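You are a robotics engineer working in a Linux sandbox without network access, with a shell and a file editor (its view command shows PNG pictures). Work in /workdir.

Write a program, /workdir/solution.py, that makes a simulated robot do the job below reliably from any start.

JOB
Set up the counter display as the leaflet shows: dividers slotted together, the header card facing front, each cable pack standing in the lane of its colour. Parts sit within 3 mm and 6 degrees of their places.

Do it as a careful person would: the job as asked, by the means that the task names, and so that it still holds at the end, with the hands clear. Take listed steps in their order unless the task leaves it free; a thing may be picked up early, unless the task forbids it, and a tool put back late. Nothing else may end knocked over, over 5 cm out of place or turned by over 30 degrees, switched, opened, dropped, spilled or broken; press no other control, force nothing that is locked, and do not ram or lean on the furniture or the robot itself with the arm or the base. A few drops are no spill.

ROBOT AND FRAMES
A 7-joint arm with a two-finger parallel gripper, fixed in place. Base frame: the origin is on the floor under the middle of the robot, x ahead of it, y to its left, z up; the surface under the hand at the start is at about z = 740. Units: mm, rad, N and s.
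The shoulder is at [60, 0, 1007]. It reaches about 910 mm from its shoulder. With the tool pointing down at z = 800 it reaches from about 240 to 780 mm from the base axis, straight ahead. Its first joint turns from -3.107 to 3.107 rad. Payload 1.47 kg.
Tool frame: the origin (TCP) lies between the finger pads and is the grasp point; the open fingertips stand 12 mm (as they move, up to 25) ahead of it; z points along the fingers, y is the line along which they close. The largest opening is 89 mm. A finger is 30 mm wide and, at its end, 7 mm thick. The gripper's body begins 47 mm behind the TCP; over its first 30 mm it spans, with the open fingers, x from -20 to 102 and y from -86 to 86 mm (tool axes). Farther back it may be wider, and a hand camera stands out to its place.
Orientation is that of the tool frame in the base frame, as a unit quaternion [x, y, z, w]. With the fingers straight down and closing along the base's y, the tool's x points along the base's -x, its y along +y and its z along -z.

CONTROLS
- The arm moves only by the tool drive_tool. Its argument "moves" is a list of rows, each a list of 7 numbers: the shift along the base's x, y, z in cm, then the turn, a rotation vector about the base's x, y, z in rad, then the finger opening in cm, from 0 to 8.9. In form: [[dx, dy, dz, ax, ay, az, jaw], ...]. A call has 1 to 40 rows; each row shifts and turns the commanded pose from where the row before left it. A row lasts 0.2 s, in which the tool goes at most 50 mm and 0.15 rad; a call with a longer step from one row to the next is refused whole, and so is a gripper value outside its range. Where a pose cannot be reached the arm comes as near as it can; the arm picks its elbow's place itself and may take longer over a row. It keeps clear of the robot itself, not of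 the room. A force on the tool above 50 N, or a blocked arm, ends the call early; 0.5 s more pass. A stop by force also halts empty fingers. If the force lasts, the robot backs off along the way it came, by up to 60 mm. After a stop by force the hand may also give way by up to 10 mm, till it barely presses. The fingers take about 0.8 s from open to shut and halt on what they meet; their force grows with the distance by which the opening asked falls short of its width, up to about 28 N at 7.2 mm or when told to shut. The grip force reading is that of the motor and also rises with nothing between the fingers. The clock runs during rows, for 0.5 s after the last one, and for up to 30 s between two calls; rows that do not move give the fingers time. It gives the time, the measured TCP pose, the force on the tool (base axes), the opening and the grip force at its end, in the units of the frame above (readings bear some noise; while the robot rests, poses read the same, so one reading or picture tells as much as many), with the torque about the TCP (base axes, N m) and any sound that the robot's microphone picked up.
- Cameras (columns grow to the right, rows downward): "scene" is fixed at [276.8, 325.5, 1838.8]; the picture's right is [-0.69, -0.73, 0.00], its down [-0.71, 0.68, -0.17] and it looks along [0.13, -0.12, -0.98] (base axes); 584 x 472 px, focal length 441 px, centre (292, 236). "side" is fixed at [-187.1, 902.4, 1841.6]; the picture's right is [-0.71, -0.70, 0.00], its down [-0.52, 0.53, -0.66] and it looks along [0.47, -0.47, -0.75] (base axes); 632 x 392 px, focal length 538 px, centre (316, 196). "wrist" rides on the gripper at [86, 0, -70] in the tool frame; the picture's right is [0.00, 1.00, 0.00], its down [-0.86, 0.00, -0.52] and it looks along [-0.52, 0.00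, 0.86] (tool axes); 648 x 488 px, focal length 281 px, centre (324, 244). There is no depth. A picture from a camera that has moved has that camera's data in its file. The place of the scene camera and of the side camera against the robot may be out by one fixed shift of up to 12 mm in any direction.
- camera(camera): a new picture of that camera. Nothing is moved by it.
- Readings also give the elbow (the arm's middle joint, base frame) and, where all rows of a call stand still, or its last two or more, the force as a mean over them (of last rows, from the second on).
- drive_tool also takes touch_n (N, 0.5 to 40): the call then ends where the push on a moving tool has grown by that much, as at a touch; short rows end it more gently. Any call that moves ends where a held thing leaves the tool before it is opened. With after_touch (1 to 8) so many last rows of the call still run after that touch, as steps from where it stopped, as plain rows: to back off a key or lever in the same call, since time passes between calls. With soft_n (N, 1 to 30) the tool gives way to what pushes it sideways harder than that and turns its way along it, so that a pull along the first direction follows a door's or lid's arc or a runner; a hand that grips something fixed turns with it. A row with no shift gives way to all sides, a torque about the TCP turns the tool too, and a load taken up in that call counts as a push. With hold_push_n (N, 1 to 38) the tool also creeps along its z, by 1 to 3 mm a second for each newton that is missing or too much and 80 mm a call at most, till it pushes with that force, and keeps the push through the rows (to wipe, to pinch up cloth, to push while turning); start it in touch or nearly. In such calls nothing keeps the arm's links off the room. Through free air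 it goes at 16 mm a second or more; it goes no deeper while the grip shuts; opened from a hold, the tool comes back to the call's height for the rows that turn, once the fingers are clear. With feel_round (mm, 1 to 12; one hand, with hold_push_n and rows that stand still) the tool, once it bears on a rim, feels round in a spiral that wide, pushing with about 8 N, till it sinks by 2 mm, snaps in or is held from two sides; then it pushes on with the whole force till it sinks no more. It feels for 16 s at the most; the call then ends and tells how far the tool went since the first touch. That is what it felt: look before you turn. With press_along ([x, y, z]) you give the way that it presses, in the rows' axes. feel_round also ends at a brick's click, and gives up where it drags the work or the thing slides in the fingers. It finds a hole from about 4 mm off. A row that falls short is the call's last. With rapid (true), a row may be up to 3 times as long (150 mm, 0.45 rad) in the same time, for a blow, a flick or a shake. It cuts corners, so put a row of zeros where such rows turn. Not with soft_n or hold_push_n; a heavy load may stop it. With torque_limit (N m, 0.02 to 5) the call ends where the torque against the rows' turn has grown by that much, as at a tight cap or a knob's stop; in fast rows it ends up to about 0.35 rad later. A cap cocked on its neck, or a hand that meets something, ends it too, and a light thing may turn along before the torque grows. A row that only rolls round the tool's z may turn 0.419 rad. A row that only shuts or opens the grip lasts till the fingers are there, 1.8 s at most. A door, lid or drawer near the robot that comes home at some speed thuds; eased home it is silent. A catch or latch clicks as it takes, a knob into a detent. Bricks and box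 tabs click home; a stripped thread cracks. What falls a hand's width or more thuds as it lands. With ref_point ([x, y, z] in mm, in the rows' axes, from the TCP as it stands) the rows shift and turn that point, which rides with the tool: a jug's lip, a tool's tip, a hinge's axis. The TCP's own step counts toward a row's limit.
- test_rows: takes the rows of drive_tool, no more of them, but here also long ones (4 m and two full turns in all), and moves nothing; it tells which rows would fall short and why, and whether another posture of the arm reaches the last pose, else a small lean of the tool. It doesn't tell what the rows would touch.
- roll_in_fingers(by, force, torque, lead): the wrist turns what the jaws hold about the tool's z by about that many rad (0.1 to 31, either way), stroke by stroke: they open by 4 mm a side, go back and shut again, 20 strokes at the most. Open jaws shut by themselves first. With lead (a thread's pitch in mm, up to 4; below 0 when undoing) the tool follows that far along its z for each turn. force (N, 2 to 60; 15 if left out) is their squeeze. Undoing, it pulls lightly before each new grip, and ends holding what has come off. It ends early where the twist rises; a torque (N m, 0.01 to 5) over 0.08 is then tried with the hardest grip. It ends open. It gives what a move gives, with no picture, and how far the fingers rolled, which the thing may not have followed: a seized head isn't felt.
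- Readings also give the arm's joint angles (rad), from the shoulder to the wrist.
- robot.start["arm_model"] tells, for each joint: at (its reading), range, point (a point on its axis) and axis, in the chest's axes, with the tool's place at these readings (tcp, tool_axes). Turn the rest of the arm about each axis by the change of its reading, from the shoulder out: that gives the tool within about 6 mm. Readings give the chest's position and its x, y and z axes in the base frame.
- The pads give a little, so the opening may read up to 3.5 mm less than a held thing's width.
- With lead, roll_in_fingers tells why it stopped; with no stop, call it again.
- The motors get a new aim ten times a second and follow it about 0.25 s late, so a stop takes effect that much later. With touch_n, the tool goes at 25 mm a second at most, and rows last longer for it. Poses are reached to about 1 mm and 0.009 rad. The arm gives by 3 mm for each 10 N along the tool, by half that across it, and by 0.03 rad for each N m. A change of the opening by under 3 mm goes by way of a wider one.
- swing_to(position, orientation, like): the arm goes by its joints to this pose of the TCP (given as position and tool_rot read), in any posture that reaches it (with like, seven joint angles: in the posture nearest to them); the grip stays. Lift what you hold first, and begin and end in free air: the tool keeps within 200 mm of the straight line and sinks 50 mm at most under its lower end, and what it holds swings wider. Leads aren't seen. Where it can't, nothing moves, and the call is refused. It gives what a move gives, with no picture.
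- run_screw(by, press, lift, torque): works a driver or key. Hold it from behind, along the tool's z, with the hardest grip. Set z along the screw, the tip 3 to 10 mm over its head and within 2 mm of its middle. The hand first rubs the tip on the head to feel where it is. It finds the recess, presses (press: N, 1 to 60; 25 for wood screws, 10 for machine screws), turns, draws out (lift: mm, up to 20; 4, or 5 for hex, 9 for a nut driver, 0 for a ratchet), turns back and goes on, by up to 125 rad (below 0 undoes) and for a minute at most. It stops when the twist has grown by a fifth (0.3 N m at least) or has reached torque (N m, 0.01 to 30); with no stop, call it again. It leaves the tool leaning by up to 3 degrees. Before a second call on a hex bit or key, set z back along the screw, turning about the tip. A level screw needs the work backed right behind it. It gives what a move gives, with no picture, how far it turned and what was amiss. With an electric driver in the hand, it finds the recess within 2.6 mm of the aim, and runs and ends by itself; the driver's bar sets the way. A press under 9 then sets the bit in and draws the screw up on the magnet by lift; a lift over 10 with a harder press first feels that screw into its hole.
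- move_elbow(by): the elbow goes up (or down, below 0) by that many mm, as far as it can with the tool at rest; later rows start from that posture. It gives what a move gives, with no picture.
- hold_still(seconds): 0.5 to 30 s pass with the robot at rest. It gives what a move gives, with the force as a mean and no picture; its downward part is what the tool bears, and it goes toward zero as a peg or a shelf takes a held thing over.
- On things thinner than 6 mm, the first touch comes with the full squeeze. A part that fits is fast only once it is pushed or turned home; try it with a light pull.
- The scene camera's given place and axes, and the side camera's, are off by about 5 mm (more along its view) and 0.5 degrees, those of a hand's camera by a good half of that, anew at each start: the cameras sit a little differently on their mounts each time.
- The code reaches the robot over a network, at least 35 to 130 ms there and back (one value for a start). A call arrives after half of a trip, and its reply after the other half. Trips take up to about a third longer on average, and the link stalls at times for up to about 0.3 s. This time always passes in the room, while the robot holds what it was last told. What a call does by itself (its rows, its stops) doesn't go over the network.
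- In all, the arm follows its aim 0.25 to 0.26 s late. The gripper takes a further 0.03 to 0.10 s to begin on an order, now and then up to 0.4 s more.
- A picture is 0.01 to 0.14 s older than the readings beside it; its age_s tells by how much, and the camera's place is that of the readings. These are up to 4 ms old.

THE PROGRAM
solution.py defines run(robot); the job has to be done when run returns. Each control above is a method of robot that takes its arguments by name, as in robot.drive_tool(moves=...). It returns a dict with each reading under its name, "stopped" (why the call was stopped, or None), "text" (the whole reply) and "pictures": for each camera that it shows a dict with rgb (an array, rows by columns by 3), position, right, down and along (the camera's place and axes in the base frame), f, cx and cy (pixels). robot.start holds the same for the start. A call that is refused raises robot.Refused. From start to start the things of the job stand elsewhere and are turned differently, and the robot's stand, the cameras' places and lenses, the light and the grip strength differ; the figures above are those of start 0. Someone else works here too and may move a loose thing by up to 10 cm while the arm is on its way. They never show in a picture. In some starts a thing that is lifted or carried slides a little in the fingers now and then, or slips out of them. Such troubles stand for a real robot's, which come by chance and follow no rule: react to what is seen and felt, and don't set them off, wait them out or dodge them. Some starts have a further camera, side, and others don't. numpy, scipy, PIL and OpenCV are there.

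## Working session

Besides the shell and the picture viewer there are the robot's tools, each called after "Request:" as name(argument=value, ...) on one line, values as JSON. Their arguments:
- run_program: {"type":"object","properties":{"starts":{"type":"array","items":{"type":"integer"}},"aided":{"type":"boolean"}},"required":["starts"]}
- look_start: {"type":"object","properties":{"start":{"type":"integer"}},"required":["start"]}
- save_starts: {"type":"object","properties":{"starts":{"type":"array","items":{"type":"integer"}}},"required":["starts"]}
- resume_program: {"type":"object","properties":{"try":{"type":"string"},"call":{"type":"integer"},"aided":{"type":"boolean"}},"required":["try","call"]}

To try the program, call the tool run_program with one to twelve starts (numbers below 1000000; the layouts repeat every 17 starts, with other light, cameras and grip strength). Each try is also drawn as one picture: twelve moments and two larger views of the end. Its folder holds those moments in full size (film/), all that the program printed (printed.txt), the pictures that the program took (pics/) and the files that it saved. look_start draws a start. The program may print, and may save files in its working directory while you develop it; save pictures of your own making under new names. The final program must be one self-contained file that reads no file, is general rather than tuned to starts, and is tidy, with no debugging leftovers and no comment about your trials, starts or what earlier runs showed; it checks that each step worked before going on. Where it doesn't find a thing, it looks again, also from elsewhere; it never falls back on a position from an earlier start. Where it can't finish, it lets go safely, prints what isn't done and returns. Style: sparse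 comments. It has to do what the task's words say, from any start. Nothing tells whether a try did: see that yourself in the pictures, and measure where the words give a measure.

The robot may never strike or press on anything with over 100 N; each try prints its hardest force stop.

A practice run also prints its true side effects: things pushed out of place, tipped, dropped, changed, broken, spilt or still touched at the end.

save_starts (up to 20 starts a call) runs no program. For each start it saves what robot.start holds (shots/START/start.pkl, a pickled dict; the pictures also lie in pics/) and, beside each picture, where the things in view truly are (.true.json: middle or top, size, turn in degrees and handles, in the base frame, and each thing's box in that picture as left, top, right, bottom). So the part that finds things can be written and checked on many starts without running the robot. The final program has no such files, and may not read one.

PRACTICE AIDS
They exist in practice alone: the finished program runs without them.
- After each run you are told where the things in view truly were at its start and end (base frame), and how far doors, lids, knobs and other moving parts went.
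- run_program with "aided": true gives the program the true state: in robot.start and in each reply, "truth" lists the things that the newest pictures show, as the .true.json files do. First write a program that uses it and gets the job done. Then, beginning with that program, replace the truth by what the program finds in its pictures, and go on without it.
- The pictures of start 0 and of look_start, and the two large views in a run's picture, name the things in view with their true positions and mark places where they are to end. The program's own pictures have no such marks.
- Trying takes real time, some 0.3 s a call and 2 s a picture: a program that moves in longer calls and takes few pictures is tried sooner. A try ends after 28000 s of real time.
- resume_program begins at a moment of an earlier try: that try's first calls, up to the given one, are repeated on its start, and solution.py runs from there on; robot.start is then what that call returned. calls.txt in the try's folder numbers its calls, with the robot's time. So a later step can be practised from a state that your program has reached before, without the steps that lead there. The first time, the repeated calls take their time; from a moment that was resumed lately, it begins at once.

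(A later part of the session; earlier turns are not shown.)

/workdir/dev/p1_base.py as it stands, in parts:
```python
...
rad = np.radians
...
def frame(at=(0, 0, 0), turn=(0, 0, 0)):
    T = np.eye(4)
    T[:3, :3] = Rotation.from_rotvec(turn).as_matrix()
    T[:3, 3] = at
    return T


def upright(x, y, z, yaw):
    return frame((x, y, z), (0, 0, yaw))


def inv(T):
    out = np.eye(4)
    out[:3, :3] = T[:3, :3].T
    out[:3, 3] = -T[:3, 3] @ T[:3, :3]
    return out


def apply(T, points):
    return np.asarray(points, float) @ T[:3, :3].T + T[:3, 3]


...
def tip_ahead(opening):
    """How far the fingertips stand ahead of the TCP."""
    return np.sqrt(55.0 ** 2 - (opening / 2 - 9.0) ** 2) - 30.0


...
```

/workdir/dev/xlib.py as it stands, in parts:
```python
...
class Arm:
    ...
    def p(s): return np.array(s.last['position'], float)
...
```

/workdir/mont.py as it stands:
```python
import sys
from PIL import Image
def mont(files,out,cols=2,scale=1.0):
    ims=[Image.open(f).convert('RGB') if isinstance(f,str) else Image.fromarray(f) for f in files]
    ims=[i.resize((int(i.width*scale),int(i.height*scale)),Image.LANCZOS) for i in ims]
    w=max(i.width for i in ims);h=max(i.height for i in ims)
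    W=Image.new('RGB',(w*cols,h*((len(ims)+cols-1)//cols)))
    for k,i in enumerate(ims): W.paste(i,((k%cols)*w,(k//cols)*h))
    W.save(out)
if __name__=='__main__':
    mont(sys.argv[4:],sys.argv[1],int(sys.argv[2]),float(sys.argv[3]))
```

```bash
cd /workdir; for d in runs/010_*; do echo $d; cut -c1-230 $d/ev.txt; done
```

```text
runs/010_start34
feel long divider 38.0 -> [ 1.3  0.7 29.1] stopped in row 2: it sank and bears again, or is held from two sides; the commanded pose is now the measured one ['mean force', "joints allow a turn about the tool's z of", 'the tool went
feel long divider 24.8 -> [-1.5  2.6 20.3] None ['mean force', "joints allow a turn about the tool's z of", 'the tool went since the first touch']
feel long divider 20.4 -> [ 2.3  1.8 20.3] None ['mean force', "joints allow a turn about the tool's z of", 'the tool went since the first touch']
OFF long divider [-0.3 -0.1 -0.5] 10
feel short divider 45.7 -> [ 2.1  4.1 40.7] None ['mean force', "joints allow a turn about the tool's z of", 'the tool went since the first touch']
feel short divider 40.6 -> [ 5.4  4.8 39.5] None ['mean force', "joints allow a turn about the tool's z of", 'the tool went since the first touch']
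feel short divider 39.4 -> [ 6.3  3.1 32. ] stopped in row 2: it sank and bears again, or is held from two sides; the commanded pose is now the measured one ['mean force', "joints allow a turn about the tool's z of", 'the tool wen
OFF short divider [-0.6  2.7 30.5] 7
SLID short divider high 167.2 base [-1.  -0.5 -3.2] tool [-1.6  0.3  3. ] tilt 5 58.0
trouble short divider the arm fell short
feel short divider 35.4 -> [-2.   1.8 21.3] stopped in row 2: it sank and bears again, or is held from two sides; the commanded pose is now the measured one ['mean force', "joints allow a turn about the tool's z of", 'the tool wen
feel short divider 21.1 -> [-3.3  4.8 17. ] None ['mean force', "joints allow a turn about the tool's z of", 'the tool went since the first touch']
feel short divider 17.1 -> [ 0.7  3.  14.5] None ['mean force', "joints allow a turn about the tool's z of", 'the tool went since the first touch']
OFF short divider [ -1.5 -57.3  32.5] 6
MOVED pre header card short divider [496.0, 268.0, 805.0] [387.0, 305.0, 741.0] -92.0 90
MOVED pre header card short divider [500.0, 271.0, 806.0] [505.0, 213.0, 784.0] -173.0 4
MOVED lift header card short divider [505.0, 213.0, 784.0] [500.0, 271.0, 806.0] -170.0 6
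MOVED lift header card short divider [500.0, 271.0, 806.0] [505.0, 213.0, 784.0] -173.0 4
MOVED high header card short divider [505.0, 213.0, 784.0] [500.0, 271.0, 806.0] -170.0 6
MOVED high header card short divider [500.0, 271.0, 806.0] [505.0, 213.0, 784.0] -173.0 4
SLID header card high 252.7 base [0.4 2.  0.1] tool [-1.9 -0.7 -0.4] tilt 0 175.0
MOVED hover header card short divider [505.0, 213.0, 784.0] [500.0, 271.0, 806.0] -170.0 6
MOVED hover header card short divider [500.0, 271.0, 806.0] [505.0, 213.0, 784.0] -173.0 4
MOVED done header card short divider [505.0, 213.0, 784.0] [500.0, 270.0, 807.0] -169.0 5
MOVED done header card short divider [500.0, 270.0, 807.0] [506.0, 213.0, 784.0] -173.0 3
MOVED pre red cable pack short divider [506.0, 213.0, 784.0] [500.0, 270.0, 807.0] -169.0 5
MOVED pre red cable pack short divider [500.0, 270.0, 807.0] [506.0, 213.0, 784.0] -173.0 3
MOVED lift red cable pack short divider [506.0, 213.0, 784.0] [500.0, 270.0, 807.0] -169.0 5
MOVED lift red cable pack short divider [500.0, 270.0, 807.0] [506.0, 213.0, 784.0] -173.0 3
MOVED high red cable pack short divider [506.0, 213.0, 784.0] [500.0, 270.0, 807.0] -169.0 5
MOVED high red cable pack short divider [500.0, 270.0, 807.0] [506.0, 213.0, 784.0] -173.0 3
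SLID red cable pack high 285.2 base [ 0.1 -0.5 -3.3] tool [ 0.7 -0.5  3.3] tilt 1 103.0
MOVED hover red cable pack short divider [506.0, 213.0, 784.0] [499.0, 270.0, 806.0] -169.0 6
MOVED hover red cable pack short divider [499.0, 270.0, 806.0] [505.0, 213.0, 784.0] -173.0 3
MOVED done red cable pack short divider [505.0, 213.0, 784.0] [496.0, 270.0, 806.0] -168.0 6
MOVED done red cable pack short divider [496.0, 270.0, 806.0] [504.0, 213.0, 784.0] -172.0 4
OFF red cable pack [0.4 2.9 0.5] 0
MOVED pre blue cable pack short divider [504.0, 213.0, 784.0] [496.0, 270.0, 806.0] -168.0 6
MOVED pre blue cable pack short divider [496.0, 270.0, 806.0] [504.0, 213.0, 784.0] -172.0 4
MOVED lift blue cable pack short divider [504.0, 213.0, 784.0] [496.0, 270.0, 806.0] -168.0 6
MOVED lift blue cable pack short divider [496.0, 270.0, 806.0] [504.0, 213.0, 784.0] -172.0 4
MOVED high blue cable pack short divider [504.0, 213.0, 784.0] [496.0, 270.0, 806.0] -168.0 6
MOVED high blue cable pack short divider [496.0, 270.0, 806.0] [504.0, 213.0, 784.0] -172.0 4
MOVED hover blue cable pack short divider [504.0, 213.0, 784.0] [496.0, 270.0, 806.0] -168.0 6
MOVED hover blue cable pack short divider [496.0, 270.0, 806.0] [504.0, 213.0, 784.0] -172.0 4
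MOVED done blue cable pack short divider [504.0, 213.0, 784.0] [497.0, 270.0, 806.0] -167.0 6
MOVED done blue cable pack short divider [497.0, 270.0, 806.0] [504.0, 213.0, 784.0] -172.0 3
MOVED pre yellow cable pack short divider [504.0, 213.0, 784.0] [497.0, 270.0, 806.0] -167.0 6
MOVED pre yellow cable pack short divider [497.0, 270.0, 806.0] [504.0, 213.0, 784.0] -172.0 3
MOVED lift yellow cable pack short divider [504.0, 213.0, 784.0] [497.0, 270.0, 806.0] -167.0 6
MOVED lift yellow cable pack short divider [497.0, 270.0, 806.0] [504.0, 213.0, 784.0] -172.0 3
MOVED high yellow cable pack short divider [504.0, 213.0, 784.0] [497.0, 270.0, 806.0] -167.0 6
MOVED high yellow cable pack short divider [497.0, 270.0, 806.0] [504.0, 213.0, 784.0] -172.0 3
MOVED hover yellow cable pack short divider [504.0, 213.0, 784.0] [497.0, 270.0, 806.0] -167.0 6
MOVED hover yellow cable pack short divider [497.0, 270.0, 806.0] [504.0, 213.0, 784.0] -172.0 3
MOVED done yellow cable pack short divider [504.0, 213.0, 784.0] [495.0, 270.0, 802.0] -172.0 14
MOVED done yellow cable pack short divider [495.0, 270.0, 802.0] [504.0, 213.0, 784.0] -172.0 3
MOVED pre orange cable pack short divider [504.0, 213.0, 784.0] [495.0, 270.0, 802.0] -172.0 14
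MOVED pre orange cable pack short divider [495.0, 270.0, 802.0] [504.0, 213.0, 784.0] -172.0 3
MOVED lift orange cable pack short divider [504.0, 213.0, 784.0] [495.0, 270.0, 802.0] -172.0 14
MOVED lift orange cable pack short divider [495.0, 270.0, 802.0] [504.0, 213.0, 784.0] -172.0 3
MOVED high orange cable pack short divider [504.0, 213.0, 784.0] [495.0, 270.0, 802.0] -172.0 14
MOVED high orange cable pack short divider [495.0, 270.0, 802.0] [504.0, 213.0, 784.0] -172.0 3
MOVED hover orange cable pack short divider [504.0, 213.0, 784.0] [495.0, 270.0, 802.0] -172.0 14
MOVED hover orange cable pack short divider [495.0, 270.0, 802.0] [504.0, 213.0, 784.0] -172.0 3
MOVED done orange cable pack short divider [504.0, 213.0, 784.0] [495.0, 270.0, 802.0] -172.0 14
MOVED done orange cable pack short divider [495.0, 270.0, 802.0] [504.0, 213.0, 784.0] -172.0 3
MOVED pre red cable pack short divider [504.0, 213.0, 784.0] [495.0, 270.0, 802.0] -172.0 14
MOVED pre red cable pack short divider [495.0, 270.0, 802.0] [504.0, 213.0, 784.0] -172.0 3
MOVED lift red cable pack short divider [504.0, 213.0, 784.0] [495.0, 270.0, 802.0] -172.0 14
MOVED lift red cable pack short divider [495.0, 270.0, 802.0] [504.0, 213.0, 784.0] -172.0 3
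MOVED high red cable pack short divider [504.0, 213.0, 784.0] [495.0, 270.0, 802.0] -172.0 14
MOVED high red cable pack short divider [495.0, 270.0, 802.0] [504.0, 213.0, 784.0] -172.0 3
MOVED hover red cable pack short divider [504.0, 213.0, 784.0] [495.0, 270.0, 802.0] -172.0 14
MOVED hover red cable pack short divider [495.0, 270.0, 802.0] [504.0, 213.0, 784.0] -172.0 3
MOVED done red cable pack short divider [504.0, 213.0, 784.0] [495.0, 270.0, 802.0] -172.0 14
MOVED done red cable pack short divider [495.0, 270.0, 802.0] [504.0, 213.0, 784.0] -172.0 3
MOVED pre blue cable pack short divider [504.0, 213.0, 784.0] [495.0, 270.0, 802.0] -172.0 14
MOVED pre blue cable pack short divider [495.0, 270.0, 802.0] [504.0, 213.0, 784.0] -172.0 3
MOVED lift blue cable pack short divider [504.0, 213.0, 784.0] [495.0, 270.0, 803.0] -172.0 14
MOVED lift blue cable pack short divider [495.0, 270.0, 803.0] [504.0, 213.0, 784.0] -172.0 3
MOVED high blue cable pack short divider [504.0, 213.0, 784.0] [495.0, 270.0, 803.0] -172.0 14
MOVED high blue cable pack short divider [495.0, 270.0, 803.0] [504.0, 213.0, 784.0] -172.0 3
MOVED hover blue cable pack short divider [504.0, 213.0, 784.0] [495.0, 271.0, 803.0] -172.0 13
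MOVED hover blue cable pack short divider [495.0, 271.0, 803.0] [504.0, 213.0, 784.0] -172.0 3
MOVED done blue cable pack short divider [504.0, 213.0, 784.0] [495.0, 271.0, 802.0] -173.0 13
MOVED done blue cable pack short divider [495.0, 271.0, 802.0] [504.0, 213.0, 784.0] -172.0 3
MOVED pre yellow cable pack short divider [504.0, 213.0, 784.0] [495.0, 271.0, 802.0] -173.0 13
MOVED pre yellow cable pack short divider [495.0, 271.0, 802.0] [504.0, 213.0, 784.0] -172.0 3
MOVED lift yellow cable pack short divider [504.0, 213.0, 784.0] [495.0, 271.0, 802.0] -173.0 13
MOVED lift yellow cable pack short divider [495.0, 271.0, 802.0] [504.0, 213.0, 784.0] -172.0 3
MOVED high yellow cable pack short divider [504.0, 213.0, 784.0] [495.0, 271.0, 802.0] -173.0 13
MOVED high yellow cable pack short divider [495.0, 271.0, 802.0] [504.0, 213.0, 784.0] -172.0 3
SLID yellow cable pack high 486.2 base [ 0.1  0.7 -4.7] tool [0.8 0.7 4.6] tilt 0 102.0
MOVED hover yellow cable pack short divider [504.0, 213.0, 784.0] [495.0, 271.0, 802.0] -173.0 13
MOVED hover yellow cable pack short divider [495.0, 271.0, 802.0] [504.0, 213.0, 784.0] -172.0 3
MOVED done yellow cable pack short divider [504.0, 213.0, 784.0] [495.0, 271.0, 803.0] -173.0 13
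MOVED done yellow cable pack short divider [495.0, 271.0, 803.0] [504.0, 213.0, 785.0] -172.0 3
MOVED pre orange cable pack short divider [504.0, 213.0, 785.0] [495.0, 271.0, 803.0] -173.0 13
MOVED pre orange cable pack short divider [495.0, 271.0, 803.0] [504.0, 213.0, 785.0] -172.0 3
MOVED lift orange cable pack short divider [504.0, 213.0, 785.0] [495.0, 271.0, 803.0] -173.0 13
MOVED lift orange cable pack short divider [495.0, 271.0, 803.0] [504.0, 213.0, 785.0] -172.0 3
MOVED high orange cable pack short divider [504.0, 213.0, 785.0] [495.0, 271.0, 803.0] -173.0 13
MOVED high orange cable pack short divider [495.0, 271.0, 803.0] [504.0, 213.0, 785.0] -172.0 3
MOVED hover orange cable pack short divider [504.0, 213.0, 785.0] [495.0, 271.0, 803.0] -173.0 13
MOVED hover orange cable pack short divider [495.0, 271.0, 803.0] [504.0, 213.0, 785.0] -172.0 3
MOVED done orange cable pack short divider [504.0, 213.0, 785.0] [495.0, 271.0, 803.0] -173.0 13
MOVED done orange cable pack short divider [495.0, 271.0, 803.0] [504.0, 213.0, 785.0] -172.0 3
runs/010_start35
feel long divider 8.5 -> [-2.8  4.8  0.4] None ['mean force', "joints allow a turn about the tool's z of", 'the tool went since the first touch']
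OFF header card [-0.3 -1.3  0.5] 2
trouble orange cable pack the arm fell short
runs/010_start37
feel long divider 39.7 -> [-0.4 -3.8  0.7] stopped in row 2: it sank and bears again, or is held from two sides; the commanded pose is now the measured one ['mean force', "joints allow a turn about the tool's z of", 'the tool went
feel short divider 39.4 -> [-3.2 -2.   0.6] stopped in row 2: it sank and bears again, or is held from two sides; the commanded pose is now the measured one ['mean force', "joints allow a turn about the tool's z of", 'the tool wen
SLID short divider high 126.2 base [-1.  -0.4 -3.6] tool [-2.2 -0.4  3. ] tilt 3 56.0
SLID short divider hover 127.5 base [0.8 0.2 1.5] tool [ 1.2  0.4 -1.1] tilt 3 55.0
feel short divider 6.6 -> [-2.4 -1.9  2.6] None ['mean force', "joints allow a turn about the tool's z of", 'the tool went since the first touch']
SLID red cable pack high 208.6 base [ -0.8  -1.4 -10. ] tool [ 3.7 -0.5  9.5] tilt 4 103.0
SLID red cable pack hover 211.9 base [-0.   0.9  0. ] tool [-0.6  0.6  0.1] tilt 4 104.0
OFF red cable pack [-0.6 -5.4  0.5] 0
trouble red cable pack a pose is out of reach
trouble yellow cable pack a pose is out of reach
MOVED pre orange cable pack yellow cable pack [458.0, 121.0, 791.0] [401.0, 185.0, 764.0] 131.0 90
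trouble orange cable pack a pose is out of reach
runs/010_start38
feel short divider 38.2 -> [-0.6 -1.6 -0.3] stopped in row 2: it sank and bears again, or is held from two sides; the commanded pose is now the measured one ['mean force', "joints allow a turn about the tool's z of", 'the tool wen
feel short divider 42.1 -> [ 4.6 -0.5  1.5] stopped in row 2: it sank and bears again, or is held from two sides; the commanded pose is now the measured one ['mean force', "joints allow a turn about the tool's z of", 'the tool wen
OFF blue cable pack [0.9 2.8 0.5] 0
OFF red cable pack [ 0.3 44.5  0.5] 0
MOVED pre blue cable pack red cable pack [390.0, 550.0, 795.0] [368.0, 590.0, 795.0] -151.0 0
runs/010_start39
feel long divider 37.1 -> [ 3.1 -0.1 -0.7] None ['mean force', "joints allow a turn about the tool's z of", 'the tool went since the first touch']
END Trouble('the arm fell short')
runs/010_start41
feel short divider 38.7 -> [1.  4.  0.1] None ['mean force', "joints allow a turn about the tool's z of", 'the tool went since the first touch']
feel short divider 37.7 -> [ 1.7  0.8 -0. ] stopped in row 2: it sank and bears again, or is held from two sides; the commanded pose is now the measured one ['mean force', "joints allow a turn about the tool's z of", 'the tool wen
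OFF orange cable pack [0.8 2.6 0.5] 0
```

```bash
cd /workdir
cat > dev/col.py <<'E'
import pickle,glob,sys,numpy as np
exec(open('dev/p1_base.py').read())
np.set_printoptions(precision=2,suppress=True,linewidth=200)
def proj(p,X):
    d=np.atleast_2d(X)-p['position']; z=d@p['along']; return np.c_[p['f']*(d@p['right'])/z+p['cx']-.5,p['f']*(d@p['down'])/z+p['cy']-.5]
def col(p,X):
    uv=proj(p,X).round().astype(int); ok=(uv[:,0]>0)&(uv[:,0]<647)&(uv[:,1]>0)&(uv[:,1]<270); return p['rgb'][uv[ok,1],uv[ok,0]].astype(float)
for f in sorted(glob.glob('runs/007_*/log.pkl')):
    log,T=pickle.load(open(f,'rb')); V=[l['pic'] for l in log if l['tag']=='survey']
    g=np.array([(60+r*np.cos(a),r*np.sin(a),740) for r in range(400,750,20) for a in rad(np.arange(-20,70,2))])
    per=[np.median(col(p,g),0) for p in V if len(col(p,g))>100]
    tab=np.median(np.vstack([col(p,g) for p in V]),0)
    print(f[9:16],'table',tab,'per view G',np.array(per)[:,1],'body',[int(np.median(p['rgb'][480:,300:350,1])) for p in V])
    s=''
    for k in T:
        if k=='leaflet': continue
        pts={'pack':[(x,y,82) for x in(-15,0,15) for y in(-10,10)],'stand':[(x,0,4) for x in range(-80,81,20)],'divider':[(x,0,45) for x in(-30,-20,20,30)],'card':[(x,-1.5,z) for x in(-60,0,60) for z in(50,80)]}[k.split()[-1]]
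        c=np.vstack([col(p,apply(upright(*t['centre'][:2],t['foot_top_z'][0],rad(t['yaw'])),pts)) for t in T[k] for p in V])
        if k!='short divider': s+=f"{k[:4]}{np.median(c,0)/tab} "
    print('   ',s)
E
python dev/col.py; cat dev/grip.py | head -40
```

```text
start17 table [137. 130. 102.] per view G [122. 124. 123. 144. 151.] body [194, 212, 227, 223, 237, 236]
    disp[0.68 0.76 1.01] long[1.65 1.7  2.06] head[0.92 1.17 0.62] red [1.26 0.58 0.75] yell[1.64 1.53 0.83] blue[0.63 0.93 1.95] oran[1.57 0.97 0.69] 
start19 table [124. 122.  93.] per view G [104. 111. 120. 133. 143.] body [153, 157, 186, 171, 184, 196, 206]
    disp[0.68 0.77 1.02] long[0.8  0.8  0.85] head[1.   1.33 0.65] red [1.48 0.71 0.9 ] yell[1.76 1.61 0.85] blue[0.67 0.98 2.06] oran[1.76 1.06 0.85] 
start20 table [111. 104.  81.] per view G [ 96. 118. 100. 106. 103.] body [174, 188, 173, 197, 193, 168, 224]
    disp[0.71 0.81 1.05] long[1.19 1.25 1.48] head[0.96 1.2  0.7 ] red [1.36 0.7  0.88] yell[1.46 1.35 0.81] blue[0.64 0.94 1.85] oran[1.41 0.95 0.74] 
start22 table [99. 92. 75.] per view G [ 35.   91.5 106.   86.   81. ] body [190, 177, 203, 189, 168, 146, 180]
    disp[0.54 0.61 0.8 ] long[1.55 1.6  1.8 ] head[0.77 1.03 0.39] red [1.55 0.81 1.02] yell[1.83 1.72 0.97] blue[0.59 0.91 1.99] oran[1.64 1.05 0.84] 
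start24 table [101.5  95.5  71. ] per view G [ 89.  96.  84. 103. 110.] body [113, 124, 119, 118, 129, 125, 135]
    disp[0.65 0.73 0.97] long[1.81 1.96 2.49] head[0.93 1.25 0.6 ] red [1.5  0.66 0.82] yell[1.67 1.5  0.59] blue[0.58 0.92 2.06] oran[1.65 0.98 0.77] 
start25 table [130. 125.  96.] per view G [108.  113.5 117.  139.  144. ] body [137, 106, 115, 99, 249, 160]
    disp[0.61 0.69 0.92] long[1.52 1.58 1.97] head[0.99 1.14 0.67] red [1.43 0.68 0.88] yell[1.58 1.44 0.71] blue[0.53 0.82 1.77] oran[1.62 0.95 0.69] 
start27 table [102. 102.  82.] per view G [115. 121.  96.  96.  97.] body [134, 137, 121, 134, 134, 128, 139]
    disp[0.68 0.76 1.01] long[1.18 1.27 1.56] head[0.9  1.2  0.48] red [1.55 0.67 0.82] yell[1.85 1.7  0.76] blue[0.57 0.91 2.06] oran[1.77 1.08 0.87] 
start30 table [105. 100.  79.] per view G [ 94.  90.  94. 110. 112.] body [188, 184, 203, 194, 214, 221]
    disp[0.6  0.68 0.9 ] long[1.38 1.47 1.78] head[0.95 1.19 0.63] red [1.3  0.72 0.87] yell[1.69 1.55 0.72] blue[0.66 0.85 1.75] oran[1.8  1.08 0.75] 
start33 table [114. 106.  78.] per view G [ 72.5 111.  111.   97.  101. ] body [201, 184, 187, 186, 189, 181, 211]
    disp[0.57 0.65 0.87] long[1.4  1.5  1.83] head[0.82 1.11 0.38] red [1.42 0.69 0.87] yell[1.74 1.61 0.81] blue[0.61 0.91 1.95] oran[1.68 1.01 0.67] 
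import sys; sys.path.insert(0,'/workdir/dev'); sys.path.insert(0,'/workdir')
from meas import *
from mont import mont
L=pickle.load(open('/workdir/runs/005_start4/log.pkl','rb'))
S=[r for r in L if 'scene' in r['pictures']]
print([list(r.keys()) for r in S][:1])
poses=[([166.3,588.3,1393.8],0),([165.9,592.8,1394],0),([166.8,593.5,1394.6],0),([167,593.4,1395.8],1)]
from xlib import tool_R
az=np.arctan2(592,107.4);out=[]
for r,(p,turn) in zip(S,poses):
    q=r['pictures']['scene'];R=tool_R(az,np.pi/2)
    sc=4
    a,b=np.meshgrid(np.arange(-190,40,1/sc),np.arange(110,-110,-1/sc))
    X=np.array(p)+R.apply(np.stack([0*a,b,a],-1).reshape(-1,3)).reshape(a.shape+(3,))
    uv=proj(q,np.zeros(8),X).astype(np.float32)
    im=cv2.remap(q['rgb'],uv[...,0],uv[...,1],cv2.INTER_CUBIC);im=(255*(im/255)**.7).astype(np.uint8)
    for v in range(-180,40,20):
        cv2.putText(im,str(v),((v+190)*sc-12,12),0,.45,(255,0,0))
    for w in range(-100,110,20): cv2.putText(im,str(w),(0,(110-w)*sc+4),0,.45,(255,0,0))
    for v in range(-180,40,10):
        for w in range(-100,110,10): cv2.circle(im,((v+190)*sc,(110-w)*sc),1,(255,0,0),-1)
    out.append(im)
mont(out[1:2]+out[3:],'/tmp/m.png',2)
```

```bash
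cd /workdir; cat > dev/gm.py <<'E'
import pickle,sys,itertools; sys.path.insert(0,'.')
from mont import mont
exec(open('dev/p1_base.py').read())
def gripper_boxes(opening):
    h, tip = opening / 2, tip_ahead(opening)
    side = [((-15, h, tip - 36), (15, h + 7, tip)), ((-9, h, tip - 40), (9, h + 13, tip - 9)),
            ((-13, h + 2, tip - 54), (13, h + 20, tip - 38)),
            ((-13, h * .7 + 4, tip - 64), (13, h + 32, tip - 50)),
            ((-13, h * .4 + 4, -70), (13, h + 50, tip - 62))]
    other = [((a[0], -b[1], a[2]), (b[0], -a[1], b[2])) for a, b in side]
    return np.array(side + other, float)
A=pickle.load(open('runs/010_start35/log.pkl','rb'))[0]; B=pickle.load(open('runs/007_start19/log.pkl','rb'))[0]
ims=[]
for l in (B[8],A[0],A[3],[l for l in A if l['tag']=='pre'][7],[l for l in A if l['tag']=='hover'][7],[l for l in A if l['tag']=='done'][0]):
    p=l['pic']; im=cv2.resize((255*(p['rgb']/255)**.55).astype(np.uint8),None,fx=1.5,fy=1.5)
    for b in gripper_boxes(l['opening']):
        X=apply(l['pose'],list(itertools.product(*b.T))); d=X-p['position']; z=d@p['along']
        uv=np.c_[p['f']*(d@p['right'])/z+p['cx'],p['f']*(d@p['down'])/z+p['cy']]*1.5
        cv2.polylines(im,[cv2.convexHull(uv.astype(np.int32))],True,(255,0,0))
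    ims.append(im[380:]); print(l['opening'])
mont(ims,'/tmp/m.png',2,1)
for s in range(17):
    st=pickle.load(open(f'shots/{s}/start.pkl','rb')); p=st['pictures']['wrist']
    H=frame(st['position'],Rotation.from_quat(st['tool_rot']).as_rotvec())
    print(apply(inv(H),p['position']).round(1),(H[:3,:3].T@p['along']).round(3),p['f'],p['rgb'].shape[:2],end=' | ' if s%2==0 else '\n')
E
python dev/gm.py
```

```text
88.8
19.5
2.9
54.3
38.9
12.1
[ 84.8  -1.2 -69.9] [-0.518 -0.001  0.855] 280.7 (488, 648) | [ 87.1  -1.6 -70.1] [-0.516 -0.     0.857] 280.7 (488, 648)
[ 84.6   0.7 -70.2] [-0.516  0.     0.856] 280.7 (488, 648) | [ 84.9  -1.1 -70.1] [-0.516  0.     0.856] 280.7 (488, 648)
[ 84.7   0.6 -69.8] [-0.517 -0.     0.856] 280.7 (488, 648) | [ 85.   -0.8 -69.9] [-0.517  0.     0.856] 280.7 (488, 648)
[ 85.6   1.5 -69.7] [-0.516  0.001  0.856] 280.7 (488, 648) | [ 85.1  -1.1 -70.2] [-0.518  0.001  0.855] 280.7 (488, 648)
[ 84.5   0.2 -70.1] [-0.518 -0.002  0.855] 280.7 (488, 648) | [ 87.8  -0.4 -69.8] [-0.517 -0.001  0.856] 280.7 (488, 648)
[ 86.5  -2.3 -69.9] [-0.517  0.001  0.856] 280.7 (488, 648) | [ 86.5  -1.7 -69.7] [-0.517 -0.     0.856] 280.7 (488, 648)
[ 87.9  -0.9 -69.8] [-0.517 -0.     0.856] 280.7 (488, 648) | [ 88.2   0.9 -70.2] [-0.518 -0.     0.856] 280.7 (488, 648)
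[ 88.1   0.8 -69.9] [-0.515  0.003  0.857] 280.7 (488, 648) | [ 87.9   1.4 -69.7] [-0.517  0.     0.856] 280.7 (488, 648)
[ 87.2   1.8 -69.8] [-0.517  0.     0.856] 280.7 (488, 648) | 
```

View /tmp/m.png

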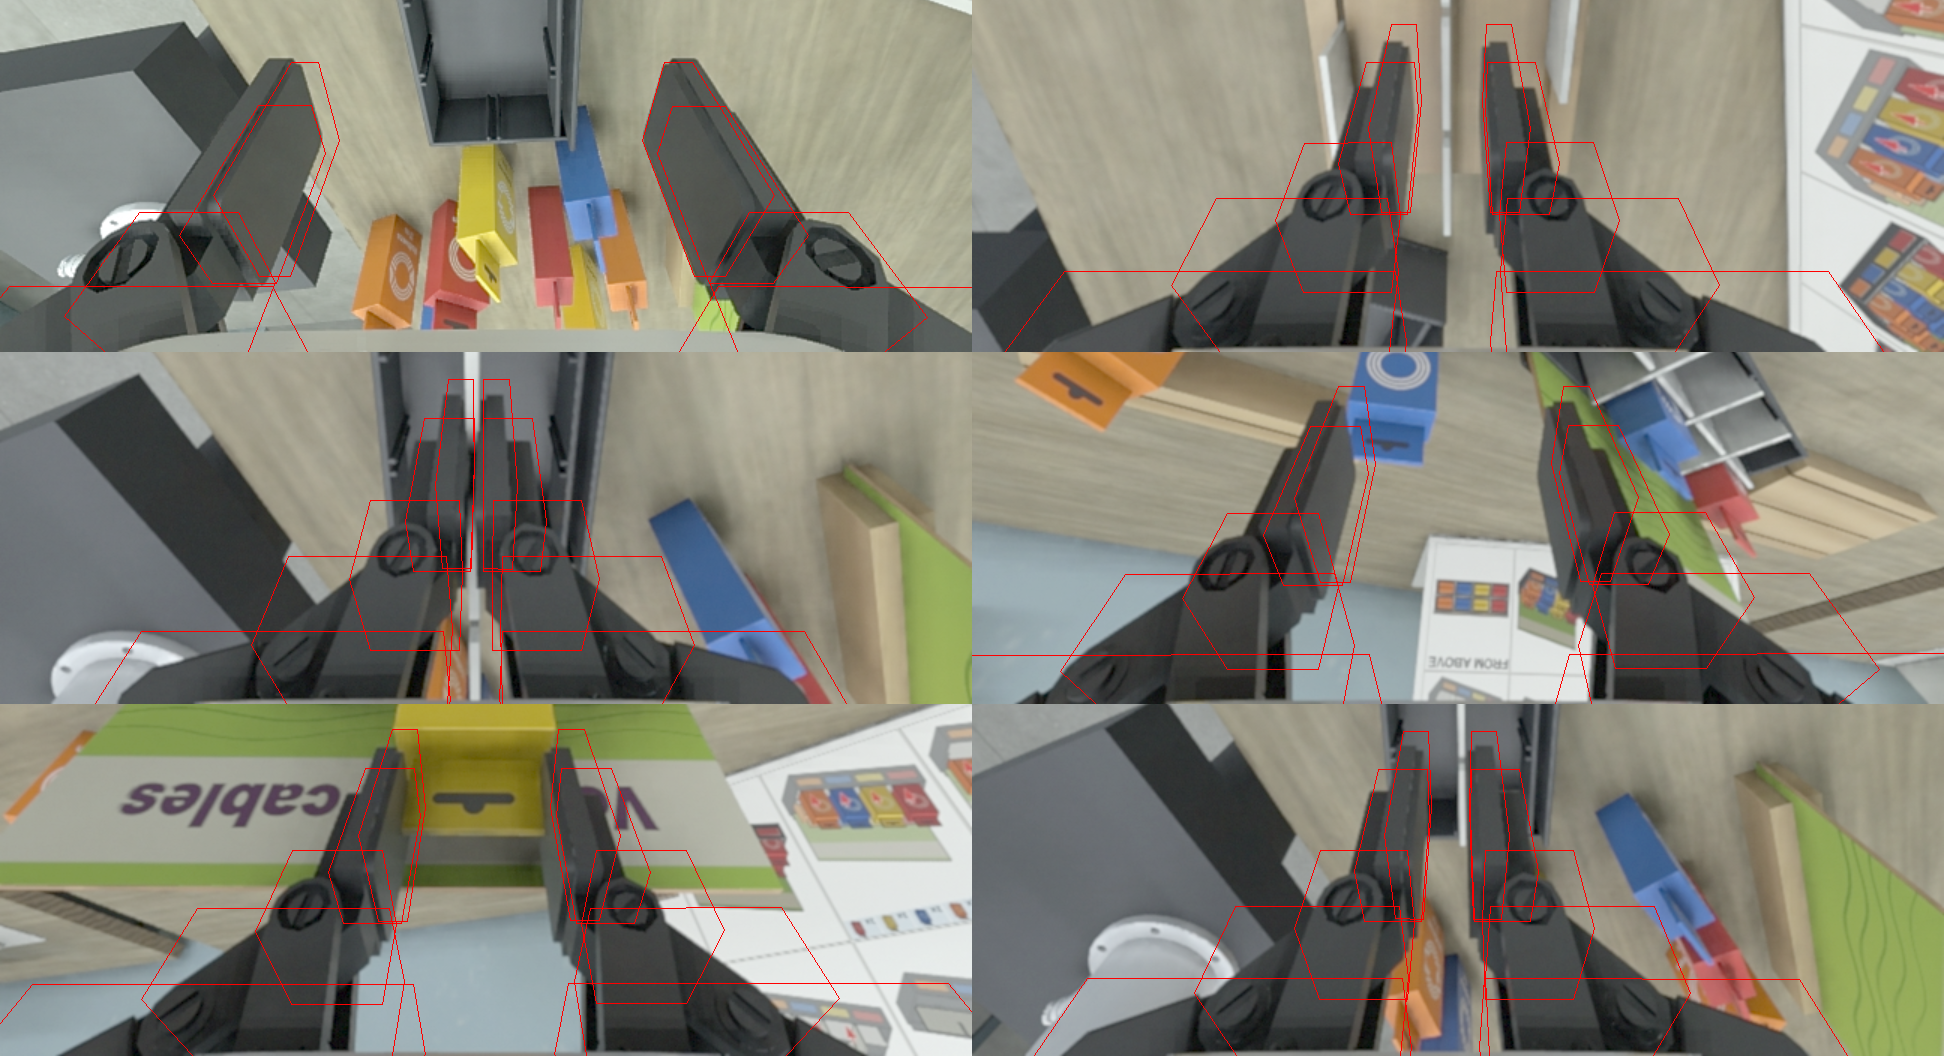

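```bash
cd /workdir; mkdir -p dev/old; mv dev/p2_arm.py dev/old/; cp dev/p1_base.py dev/old/
cat > dev/p1_base.py <<'E'
"""Sets up the counter display: dividers, header card, back row of packs, front row."""
import itertools
from dataclasses import dataclass

import cv2
import numpy as np
from scipy.ndimage import map_coordinates
from scipy.optimize import least_squares
from scipy.spatial.transform import Rotation

rad = np.radians
TABLE = 740.0
SHOULDER = np.array([60.0, 0.0, 1007.0])
UP = np.array([0.0, 0.0, 1.0])


class Trouble(Exception):
    """A step did not go as planned."""


# Geometry: poses are 4 x 4 matrices, in mm.

def frame(at=(0, 0, 0), turn=(0, 0, 0)):
    T = np.eye(4)
    T[:3, :3] = cv2.Rodrigues(np.array(turn, float))[0]
    T[:3, 3] = at
    return T


def upright(x, y, z, yaw=0.0):
    return frame((x, y, z), (0, 0, yaw))


def inv(T):
    out = np.eye(4)
    out[:3, :3] = T[:3, :3].T
    out[:3, 3] = -T[:3, 3] @ T[:3, :3]
    return out


def apply(T, points):
    return np.asarray(points, float) @ T[:3, :3].T + T[:3, 3]


def shifted(T, by):
    return frame(by) @ T


def turn_of(T):
    return Rotation.from_matrix(T[:3, :3]).as_rotvec()


def twist(T):
    return np.concatenate([T[:3, 3], turn_of(T)])


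def between(a, b, share):
    return shifted(a, share * (b[:3, 3] - a[:3, 3])) @ frame(turn=share * turn_of(inv(a) @ b))


def wrap(angle, period=2 * np.pi):
    return (angle + period / 2) % period - period / 2


def azimuth(p):
    return np.arctan2(p[1] - SHOULDER[1], p[0] - SHOULDER[0])


def radius(p):
    return np.hypot(p[0] - SHOULDER[0], p[1] - SHOULDER[1])


def polar(r, angle, z):
    return np.array([SHOULDER[0] + r * np.cos(angle), SHOULDER[1] + r * np.sin(angle), z])


def hand(at, heading, tilt=0.0):
    """Tool pose: camera side toward `heading`, fingers swung that way by `tilt`."""
    return upright(*at, heading) @ frame(turn=(0, -tilt, 0)) @ frame(turn=(np.pi, 0, 0))


def heading_of(T):
    return np.arctan2(T[0, 1], -T[1, 1])


def corners(box):
    return np.array(list(itertools.product(*np.transpose(box))))


def edge_points(boxes, spacing):
    """Points along all edges of some boxes, with the edges' directions."""
    points, ways = [], []
    for box in boxes:
        for axis in range(3):
            length = box[1][axis] - box[0][axis]
            count = max(1, round(length / spacing))
            steps = np.outer((np.arange(count) + 0.5) * length / count, np.eye(3)[axis])
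            for corner in corners(box):
                if corner[axis] == box[0][axis] and length > 1:
                    points.append(corner + steps)
                    ways.append(np.tile(np.eye(3)[axis], (count, 1)))
    return np.vstack(points), np.vstack(ways)


def first_hit(boxes, pose, origin, rays):
    """How far along each ray the boxes begin (inf for a miss)."""
    origin = apply(inv(pose), origin)
    rays = (rays @ pose[:3, :3])[..., None, :] + 1e-12
    a, b = (boxes[:, 0] - origin) / rays, (boxes[:, 1] - origin) / rays
    enter, leave = np.minimum(a, b).max(-1), np.maximum(a, b).min(-1)
    return np.where((enter <= leave) & (leave > 0), enter, np.inf).min(-1)


def gap(boxes, pose, points):
    """Least distance from some points to the boxes; below zero inside them."""
    local = apply(inv(pose), points)[:, None]
    out = np.maximum(boxes[:, 0] - local, local - boxes[:, 1])
    return (np.linalg.norm(np.maximum(out, 0), axis=-1) + np.minimum(out.max(-1), 0)).min()


E
cat > dev/p2_things.py <<'E'
# The things: x runs along each, -y is its front, the origin is the middle of its foot.

def block(x, y, z):
    return np.transpose([v if np.iterable(v) else (-v, v) for v in (x, y, z)])


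@dataclass(eq=False)
class Kind:
    name: str
    boxes: np.ndarray
    size: tuple
    foot: float
    skin: np.ndarray = None

    def __post_init__(self):
        self.boxes = np.array(self.boxes, float)
        self.skin = self.boxes if self.skin is None else np.array(self.skin, float)
        self.points, self.ways = edge_points(self.skin, 3.0)
        self.hull = np.vstack([edge_points(self.boxes, 6.0)[0], *map(corners, self.boxes)])


def divider(name, length):
    return Kind(name, [block(length / 2, 1.5, (3, 52)), block(length / 2 - 3, 1.5, (0, 52))], (length, 3, 52), 4)


STAND = Kind("stand", [block(123.15, 49.65, (0, 4)), block(123.15, (-49.65, -46.3), (0, 44.8)),
                       block((-123.15, -120.2), 49.65, (0, 44.8)), block((120.2, 123.15), 49.65, (0, 44.8)),
                       block(123.15, (38.7, 41.7), (0, 44.8)), block(123.15, (46.8, 49.65), (0, 56.5))],
             (246, 99, 45), 0)
LONG, SHORT = divider("long divider", 239), divider("short divider", 83)
CARD = Kind("header card", [block(119.5, 1.5, (0, 175))], (239, 3, 175), 4,
            skin=[block(119.5, (-1.5, -1.4), (0, 175))])
PACK = Kind("cable pack", [block(24, 15, (0, 82)), block(20, 1.5, (82, 102))], (48, 30, 102), 0)
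COLOURS = ("red", "yellow", "blue", "orange")
FLOOR, RIM, MIDLINE, CARD_SLOT = 4.0, 44.8, -3.85, 44.0
CROSSINGS, LANES, ROWS = (0, -60, 60), (-90.4, -30, 30, 90.4), (17.8, -25.5)


@dataclass(eq=False)
class Thing:
    kind: Kind
    paint: str
    pose: np.ndarray

    @property
    def middle(self):
        return apply(self.pose, (0, 0, self.kind.size[2] / 2))

    def __str__(self):
        return f"{self.paint} {self.kind.name}" if self.kind is PACK else self.kind.name


def tip_ahead(opening):
    """How far the fingertips stand ahead of the TCP."""
    return np.sqrt(55.0 ** 2 - (opening / 2 - 9.0) ** 2) - 30.0


def finger_boxes(opening):
    h, tip = opening / 2, tip_ahead(opening)
    right = np.array([block(15, (h, h + 7), (tip - 36, tip)), block(9, (h, h + 13), (tip - 40, tip - 9)),
                      block(13, (h + 3, h + 20), (tip - 54, tip - 38)),
                      block(13, (0.7 * h + 5, h + 32), (tip - 64, tip - 50)),
                      block(13, (0.4 * h + 5, h + 48), (-75, tip - 62))])
    return np.vstack([right, np.sort(right * (1, -1, 1), axis=1)])


def hand_boxes(opening):
    body = [block((-20, 45), 52, (-150, -47)), block((-50, 0), 40, (-120, -78)),
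            block((40, 105), 25, (-100, -53)), block(45, 45, (-250, -150))]
    return np.vstack([finger_boxes(opening), body])


E
cat > dev/p3_sight.py <<'E'
# Sight: colour masks find a thing, then its model's outline is fitted to the picture.

TABLE_COLOUR = np.array([120.0, 114.0, 95.0])
HUES = {"red": (-16, 9), "orange": (11, 31), "yellow": (40, 60), "green": (64, 105), "blue": (200, 240)}
CONTRASTS = {"dark": (-0.5, -0.5, 0.87), "white": (0, 0, 0.6), "green": (-0.5, 1, -0.57), "red": (0.6, -0.63, 0),
             "orange": (0.6, -0.2, -0.52), "yellow": (0.35, 0.35, -0.86), "blue": (-0.55, 0, 0.7)}


class Lens:
    """The wrist camera's place on the hand, as given and as measured, and its colour cast."""

    def __init__(self, picture, tool):
        self.given = inv(tool) @ self.place(picture)
        self.mount = self.given
        self.balance = np.ones(3)

    @staticmethod
    def place(picture):
        axes = np.transpose([picture[name] for name in ("right", "down", "along")])
        return frame(picture["position"], Rotation.from_matrix(axes).as_rotvec())

    def aimed(self, target, heading, tilt, distance):
        """The tool pose that looks at a point."""
        T = hand((0, 0, 0), heading, tilt)
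        return shifted(T, target - apply(T @ self.mount, (0, 0, distance)))

    def set_balance(self, views):
        grid = np.array([polar(r, a, TABLE) for r in range(380, 700, 15) for a in np.arange(-0.3, 1.2, 0.03)])
        seen = []
        for view in views:
            uv = view.pixels(grid)
            uv = uv[view.read(view.free, uv)].round().astype(int)
            seen.append(view.raw[uv[:, 1], uv[:, 0]])
        self.balance = TABLE_COLOUR / np.median(np.vstack(seen), axis=0)


class View:
    def __init__(self, picture, lens, opening):
        self.lens, self.raw, self.masks = lens, picture["rgb"], {}
        self.f, self.centre = picture["f"], np.array([picture["cx"], picture["cy"]]) - 0.5
        self.tool = lens.place(picture) @ inv(lens.given)
        free = np.ones(self.raw.shape[:2], np.uint8)
        for box in finger_boxes(opening):
            hull = cv2.convexHull(self.pixels(apply(self.tool, corners(box))).round().astype(np.int32))
            cv2.fillConvexPoly(free, hull, 0)
        free[:2] = free[int(0.93 * len(free)):] = free[:, :2] = free[:, -2:] = 0
        self.free = free > 0

    @property
    def camera(self):
        return self.tool @ self.lens.mount

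    def pixels(self, points, camera=None):
        local = apply(inv(self.camera if camera is None else camera), points)
        return self.f * local[..., :2] / np.maximum(local[..., 2:], 1.0) + self.centre

    def rays(self, uv):
        """Directions whose unit is the depth along the camera's axis."""
        flat = (uv - self.centre) / self.f
        return np.concatenate([flat, np.ones_like(flat[..., :1])], -1) @ self.camera[:3, :3].T

    @staticmethod
    def read(image, uv):
        return map_coordinates(image, [uv[..., 1], uv[..., 0]], order=int(image.dtype != bool))

    def contrast(self, paint):
        return (self.raw @ (self.lens.balance * CONTRASTS[paint])).astype(np.float32)

    def mask(self, paint):
        if paint not in self.masks:
            rgb = cv2.GaussianBlur((self.raw * self.lens.balance).astype(np.float32), (0, 0), 0.6)
            hue, saturation, value = cv2.split(cv2.cvtColor(rgb, cv2.COLOR_RGB2HSV))
            warmth = -rgb @ np.array(CONTRASTS["dark"], np.float32)
            if paint == "dark":
                mask = (warmth < 0.08 * value + 3) & (saturation * value < 0.3 * value + 8) & (value < 175)
            elif paint == "white":
                mask = (warmth < 0.21 * value) & (warmth > 0.05 * value) & (saturation < 0.2) & (value > 85)
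            else:
                low, high = HUES[paint]
                mask = ((hue - low) % 360 < high - low) & (saturation > 0.4) & (value > 25)
            self.masks[paint] = mask
        return self.masks[paint]


def outline(view, thing, pose, others, reach):
    """Model points on a thing's visible outline, with their pixels and outward normals."""
    kind, eye = thing.kind, view.camera[:3, 3]
    world = apply(pose, kind.points)
    uv = view.pixels(world)
    along = view.pixels(apply(pose, kind.points + kind.ways)) - uv
    scale = np.linalg.norm(along, axis=1, keepdims=True) + 1e-9
    normal = along[:, ::-1] * (1, -1) / scale
    ahead, behind = (np.isfinite(first_hit(kind.skin, pose, eye, view.rays(uv + side * normal)))
                     for side in (0.25, -0.25))
    normal[ahead] *= -1
    keep = (ahead != behind) & (scale[:, 0] > 0.15)
    probes = uv[:, None] + normal[:, None] * np.array([-2.0, 0.0, 2.0, reach / 2 + 1])[:, None]
    keep &= view.read(view.free, probes).all(1)
    keep = np.flatnonzero(keep)
    depth = apply(inv(view.camera), world)[:, 2:]
    for other in others:
        if other is not thing and len(keep):
            hit = first_hit(other.kind.boxes, other.pose, eye, view.rays(probes[keep]))
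            hidden = hit < (np.inf if other.paint == thing.paint else depth[keep])
            keep = keep[~hidden.any(1)]
    return kind.points[keep], uv[keep], normal[keep]


def match(view, thing, pose, others, reach):
    """Where the picture's edges lie beside the outline, and how many points were tried."""
    points, uv, normal = outline(view, thing, pose, others, reach)
    steps = np.arange(-reach - 2.5, reach + 2.6, 0.5)
    line = uv[:, None] + normal[:, None] * steps[:, None]
    image, tangent = view.contrast(thing.paint), normal[:, None, ::-1] * (1, -1)
    profile = np.mean([view.read(image, line + side * tangent) for side in (-1, 0, 1)], axis=0)
    fall = profile[:, 2:-6] - profile[:, 6:-2]
    inside, free = view.read(view.mask(thing.paint), line), view.read(view.free, line)
    valid = (inside[:, :-8] | inside[:, 2:-6]) & free[:, :-8] & free[:, 8:]
    if thing.paint != "white":
        valid &= ~inside[:, 8:]
    steps = steps[4:-4]
    peak = (fall[:, 1:-1] >= fall[:, :-2]) & (fall[:, 1:-1] > fall[:, 2:]) & valid[:, 1:-1]
    score = np.where(peak, fall[:, 1:-1] * np.exp(-(steps[1:-1] / reach) ** 2), 0)
    best, rows = score.argmax(1) + 1, np.arange(len(uv))
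    a, b, c = (fall[rows, best + k] for k in (-1, 0, 1))
    found = (score[rows, best - 1] > 0) & (b > 6)
    offset = steps[best] + 0.25 * (a - c) / np.minimum(a - 2 * b + c, -1e-6)
    return points[found], (uv + offset[:, None] * normal)[found], normal[found], len(uv)


def misfit(view, found, pose, camera=None):
    points, uv, normal, _ = found
    return ((view.pixels(apply(pose, points), camera) - uv) * normal).sum(1)


def softened(errors, scale):
    return np.sign(errors) * np.sqrt(np.log1p((errors / scale) ** 2))


def fit(views, thing, others, slack, reaches=(8, 4, 2)):
    """A thing's pose from its outline, and the share of the outline that agrees.

    `slack` is how far each of its three shifts and turns may be from the pose it has.
    """
    pivot = frame((0, 0, thing.kind.size[2] / 2))

    def posed(x):
        return thing.pose @ pivot @ frame(*(x * slack).reshape(2, 3)) @ inv(pivot)

    def errors(x):
        pose = posed(x)
        return np.concatenate([misfit(view, edges, pose) for view, edges in zip(views, found)])

    x, slack = np.zeros(6), np.array(slack, float)
    for reach in reaches:
        found = [match(view, thing, posed(x), others, reach) for view in views]
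        x = least_squares(lambda x: np.concatenate([softened(errors(x), reach / 4), x]), x,
                          diff_step=1e-4, xtol=1e-3, ftol=1e-4, max_nfev=15).x
    return posed(x), (np.abs(errors(x)) < 1.2).sum() / max(sum(edges[3] for edges in found), 20)


def calibrate(lens, views, stand, others):
    """Finds the camera's true place on the hand from views of the stand at several headings."""
    slack = np.concatenate([[5, 5, 0.7, 0.002, 0.002, 0.05], [2.5] * 3 + [0.006] * 3,
                            ([0.5] * 3 + [0.001] * 3) * len(views)])
    start = stand.pose

    def frames(x):
        return [frame(*part) for part in (x * slack).reshape(-1, 2, 3)]

    def errors(x):
        moved, mount, *noise = frames(x)
        each = [misfit(view, edges, start @ moved, view.tool @ off @ lens.given @ mount)
                for view, edges, off in zip(views, found, noise)]
        return np.concatenate([softened(np.concatenate(each), reach / 4), x])

    x = np.zeros(len(slack))
    for reach in (8, 4, 2):
        found = [match(view, stand, stand.pose, others, reach) for view in views]
        x = least_squares(errors, x, xtol=1e-3, ftol=1e-4, max_nfev=12).x
        moved, mount = frames(x)[:2]
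        stand.pose, lens.mount = start @ moved, lens.given @ mount


CELL = 2.5
MAP = np.array([[CELL, 0, -500], [0, CELL, -900], [0, 0, 1]])
MAP_SIZE = (600, 760)
LEVELS = {STAND: (4, 40), LONG: (32, 42, 53), SHORT: (32, 42, 53), CARD: (40, 70, 95, 173), PACK: (12, 45, 78)}


def footprints(views, kind, paint):
    """Map of the table: how surely something of this paint and height stands on each cell."""
    votes, total = np.zeros((2, *MAP_SIZE[::-1]), np.float32)
    for view in views:
        K = np.array([[view.f, 0, view.centre[0]], [0, view.f, view.centre[1]], [0, 0, 1]])
        eye = inv(view.camera)[:3]
        hiding = [view.mask(colour) for colour in HUES if colour != paint]
        known = (view.free & ~np.any(hiding, axis=0)).astype(np.float32)
        layers = np.dstack([view.mask(paint) * known + 1 - known, known, np.ones_like(known)])
        warped = []
        for level in LEVELS[kind]:
            plane = np.column_stack([eye[:, 0], eye[:, 1], eye[:, 2] * (TABLE + level) + eye[:, 3]])
            warped.append(cv2.warpPerspective(layers, K @ plane @ MAP, MAP_SIZE,
                                              flags=cv2.INTER_LINEAR | cv2.WARP_INVERSE_MAP))
        weight = np.mean(warped, axis=0)[..., 1] * np.min(warped, axis=0)[..., 2]
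        if kind is CARD:
            votes, total = np.maximum(votes, np.min(warped, axis=0)[..., 0] * weight), np.float32(1)
        else:
            votes, total = votes + np.min(warped, axis=0)[..., 0] * weight, total + weight
    return votes / np.maximum(total, 0.9)


def sightings(views, kind, paint, count=6):
    """Likely poses of upright things of one kind within the arm's reach, best first."""
    ground = footprints(views, kind, paint)
    x, y = np.meshgrid(*(np.arange(n) * CELL + MAP[k, 2] for k, n in enumerate(MAP_SIZE)))
    ground[radius((x, y)) > 1000] = 0
    length, width = kind.size[0] / 2, max(kind.size[1] / 2, 2.5)
    span = np.arange(-int((length + width + 14) / CELL), int((length + width + 14) / CELL) + 1) * CELL
    u, v = np.meshgrid(span, span)
    best, yaws = np.full((2, *ground.shape), -1, np.float32)
    for yaw in np.arange(0, np.pi, min(0.17, max(5, width / 4) / length)):
        a, b = np.abs(u * np.cos(yaw) + v * np.sin(yaw)) - length, np.abs(v * np.cos(yaw) - u * np.sin(yaw)) - width
        core, sides, ends = (a < 0) & (b < 0), (a < 0) & (b > 4) & (b < 12), (b < 0) & (a > 3) & (a < 14)
        kernel = core / core.sum() - 0.6 * sides / sides.sum() - 0.4 * ends / ends.sum()
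        score = cv2.filter2D(ground, -1, kernel.astype(np.float32))
        yaws[score > best] = yaw
        best = np.maximum(best, score)
    best[radius((x, y)) > 900] = -1
    poses = []
    while len(poses) < count and best.max() > 0.15:
        at = np.unravel_index(best.argmax(), best.shape)
        poses.append(upright(x[at], y[at], TABLE + kind.foot, yaws[at]))
        local = apply(inv(poses[-1]), np.dstack([x, y, x * 0]))
        best[(np.abs(local[..., 0]) < 1.6 * length) & (np.abs(local[..., 1]) < 1.6 * width + 10)] = -1
    return poses


E
cat > dev/load.py <<'E'
import pickle,glob,sys,time; sys.path.insert(0,'/workdir')
from mont import mont
for _f in sorted(glob.glob('/workdir/dev/p[1-9]_*.py')): exec(compile(open(_f).read(),_f,'exec'))
np.set_printoptions(precision=2,suppress=True,linewidth=200)
KINDS={'display stand':(STAND,'dark'),'long divider':(LONG,'white'),'short divider':(SHORT,'white'),'header card':(CARD,'green'),**{c+' cable pack':(PACK,c) for c in COLOURS}}
def true_thing(t):
    k,p=KINDS[t['name']]; return Thing(k,p,upright(*t['centre'][:2],t['foot_top_z'][0],rad(t['yaw'])))
def draw(view,things,others=None,reach=2,sc=1):
    im=cv2.resize((255*np.clip(view.raw*view.lens.balance/255,0,1)**.8).astype(np.uint8),None,fx=sc,fy=sc,interpolation=cv2.INTER_CUBIC)
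    for t in things:
        _,uv,_=outline(view,t,t.pose,others or things,reach)
        for q in uv: cv2.circle(im,tuple(((q+.5)*sc-.5).round().astype(int)),0,(255,0,255),-1)
        for q in match(view,t,t.pose,others or things,reach)[1]: cv2.circle(im,tuple(((q+.5)*sc-.5).round().astype(int)),0,(0,255,0),-1)
    return im
E
cat > dev/t1.py <<'E'
exec(open('/workdir/dev/load.py').read())
ims=[]
for s,ids in ((19,(2,4)),(22,(3,4)),(25,(3,5)),(33,(3,4))):
    log,T=pickle.load(open(f'runs/007_start{s}/log.pkl','rb'))
    lens=Lens(log[0]['pic'],log[0]['pose']); V=[View(l['pic'],lens,l['opening']) for l in log]
    lens.set_balance([v for v,l in zip(V,log) if l['tag']=='survey'])
    for i in ids:
        v=V[i]; im=(v.raw*.35).astype(np.uint8)
        for p,c in dict(dark=(120,0,160),white=(255,255,255),red=(255,0,0),orange=(255,140,0),yellow=(255,255,0),green=(0,255,0),blue=(0,80,255)).items(): im[v.mask(p)&v.free]=c
        ims.append(im)
mont(ims,'/tmp/m.png',4,.72)
E
python dev/t1.py
```

```text
(no output)
```

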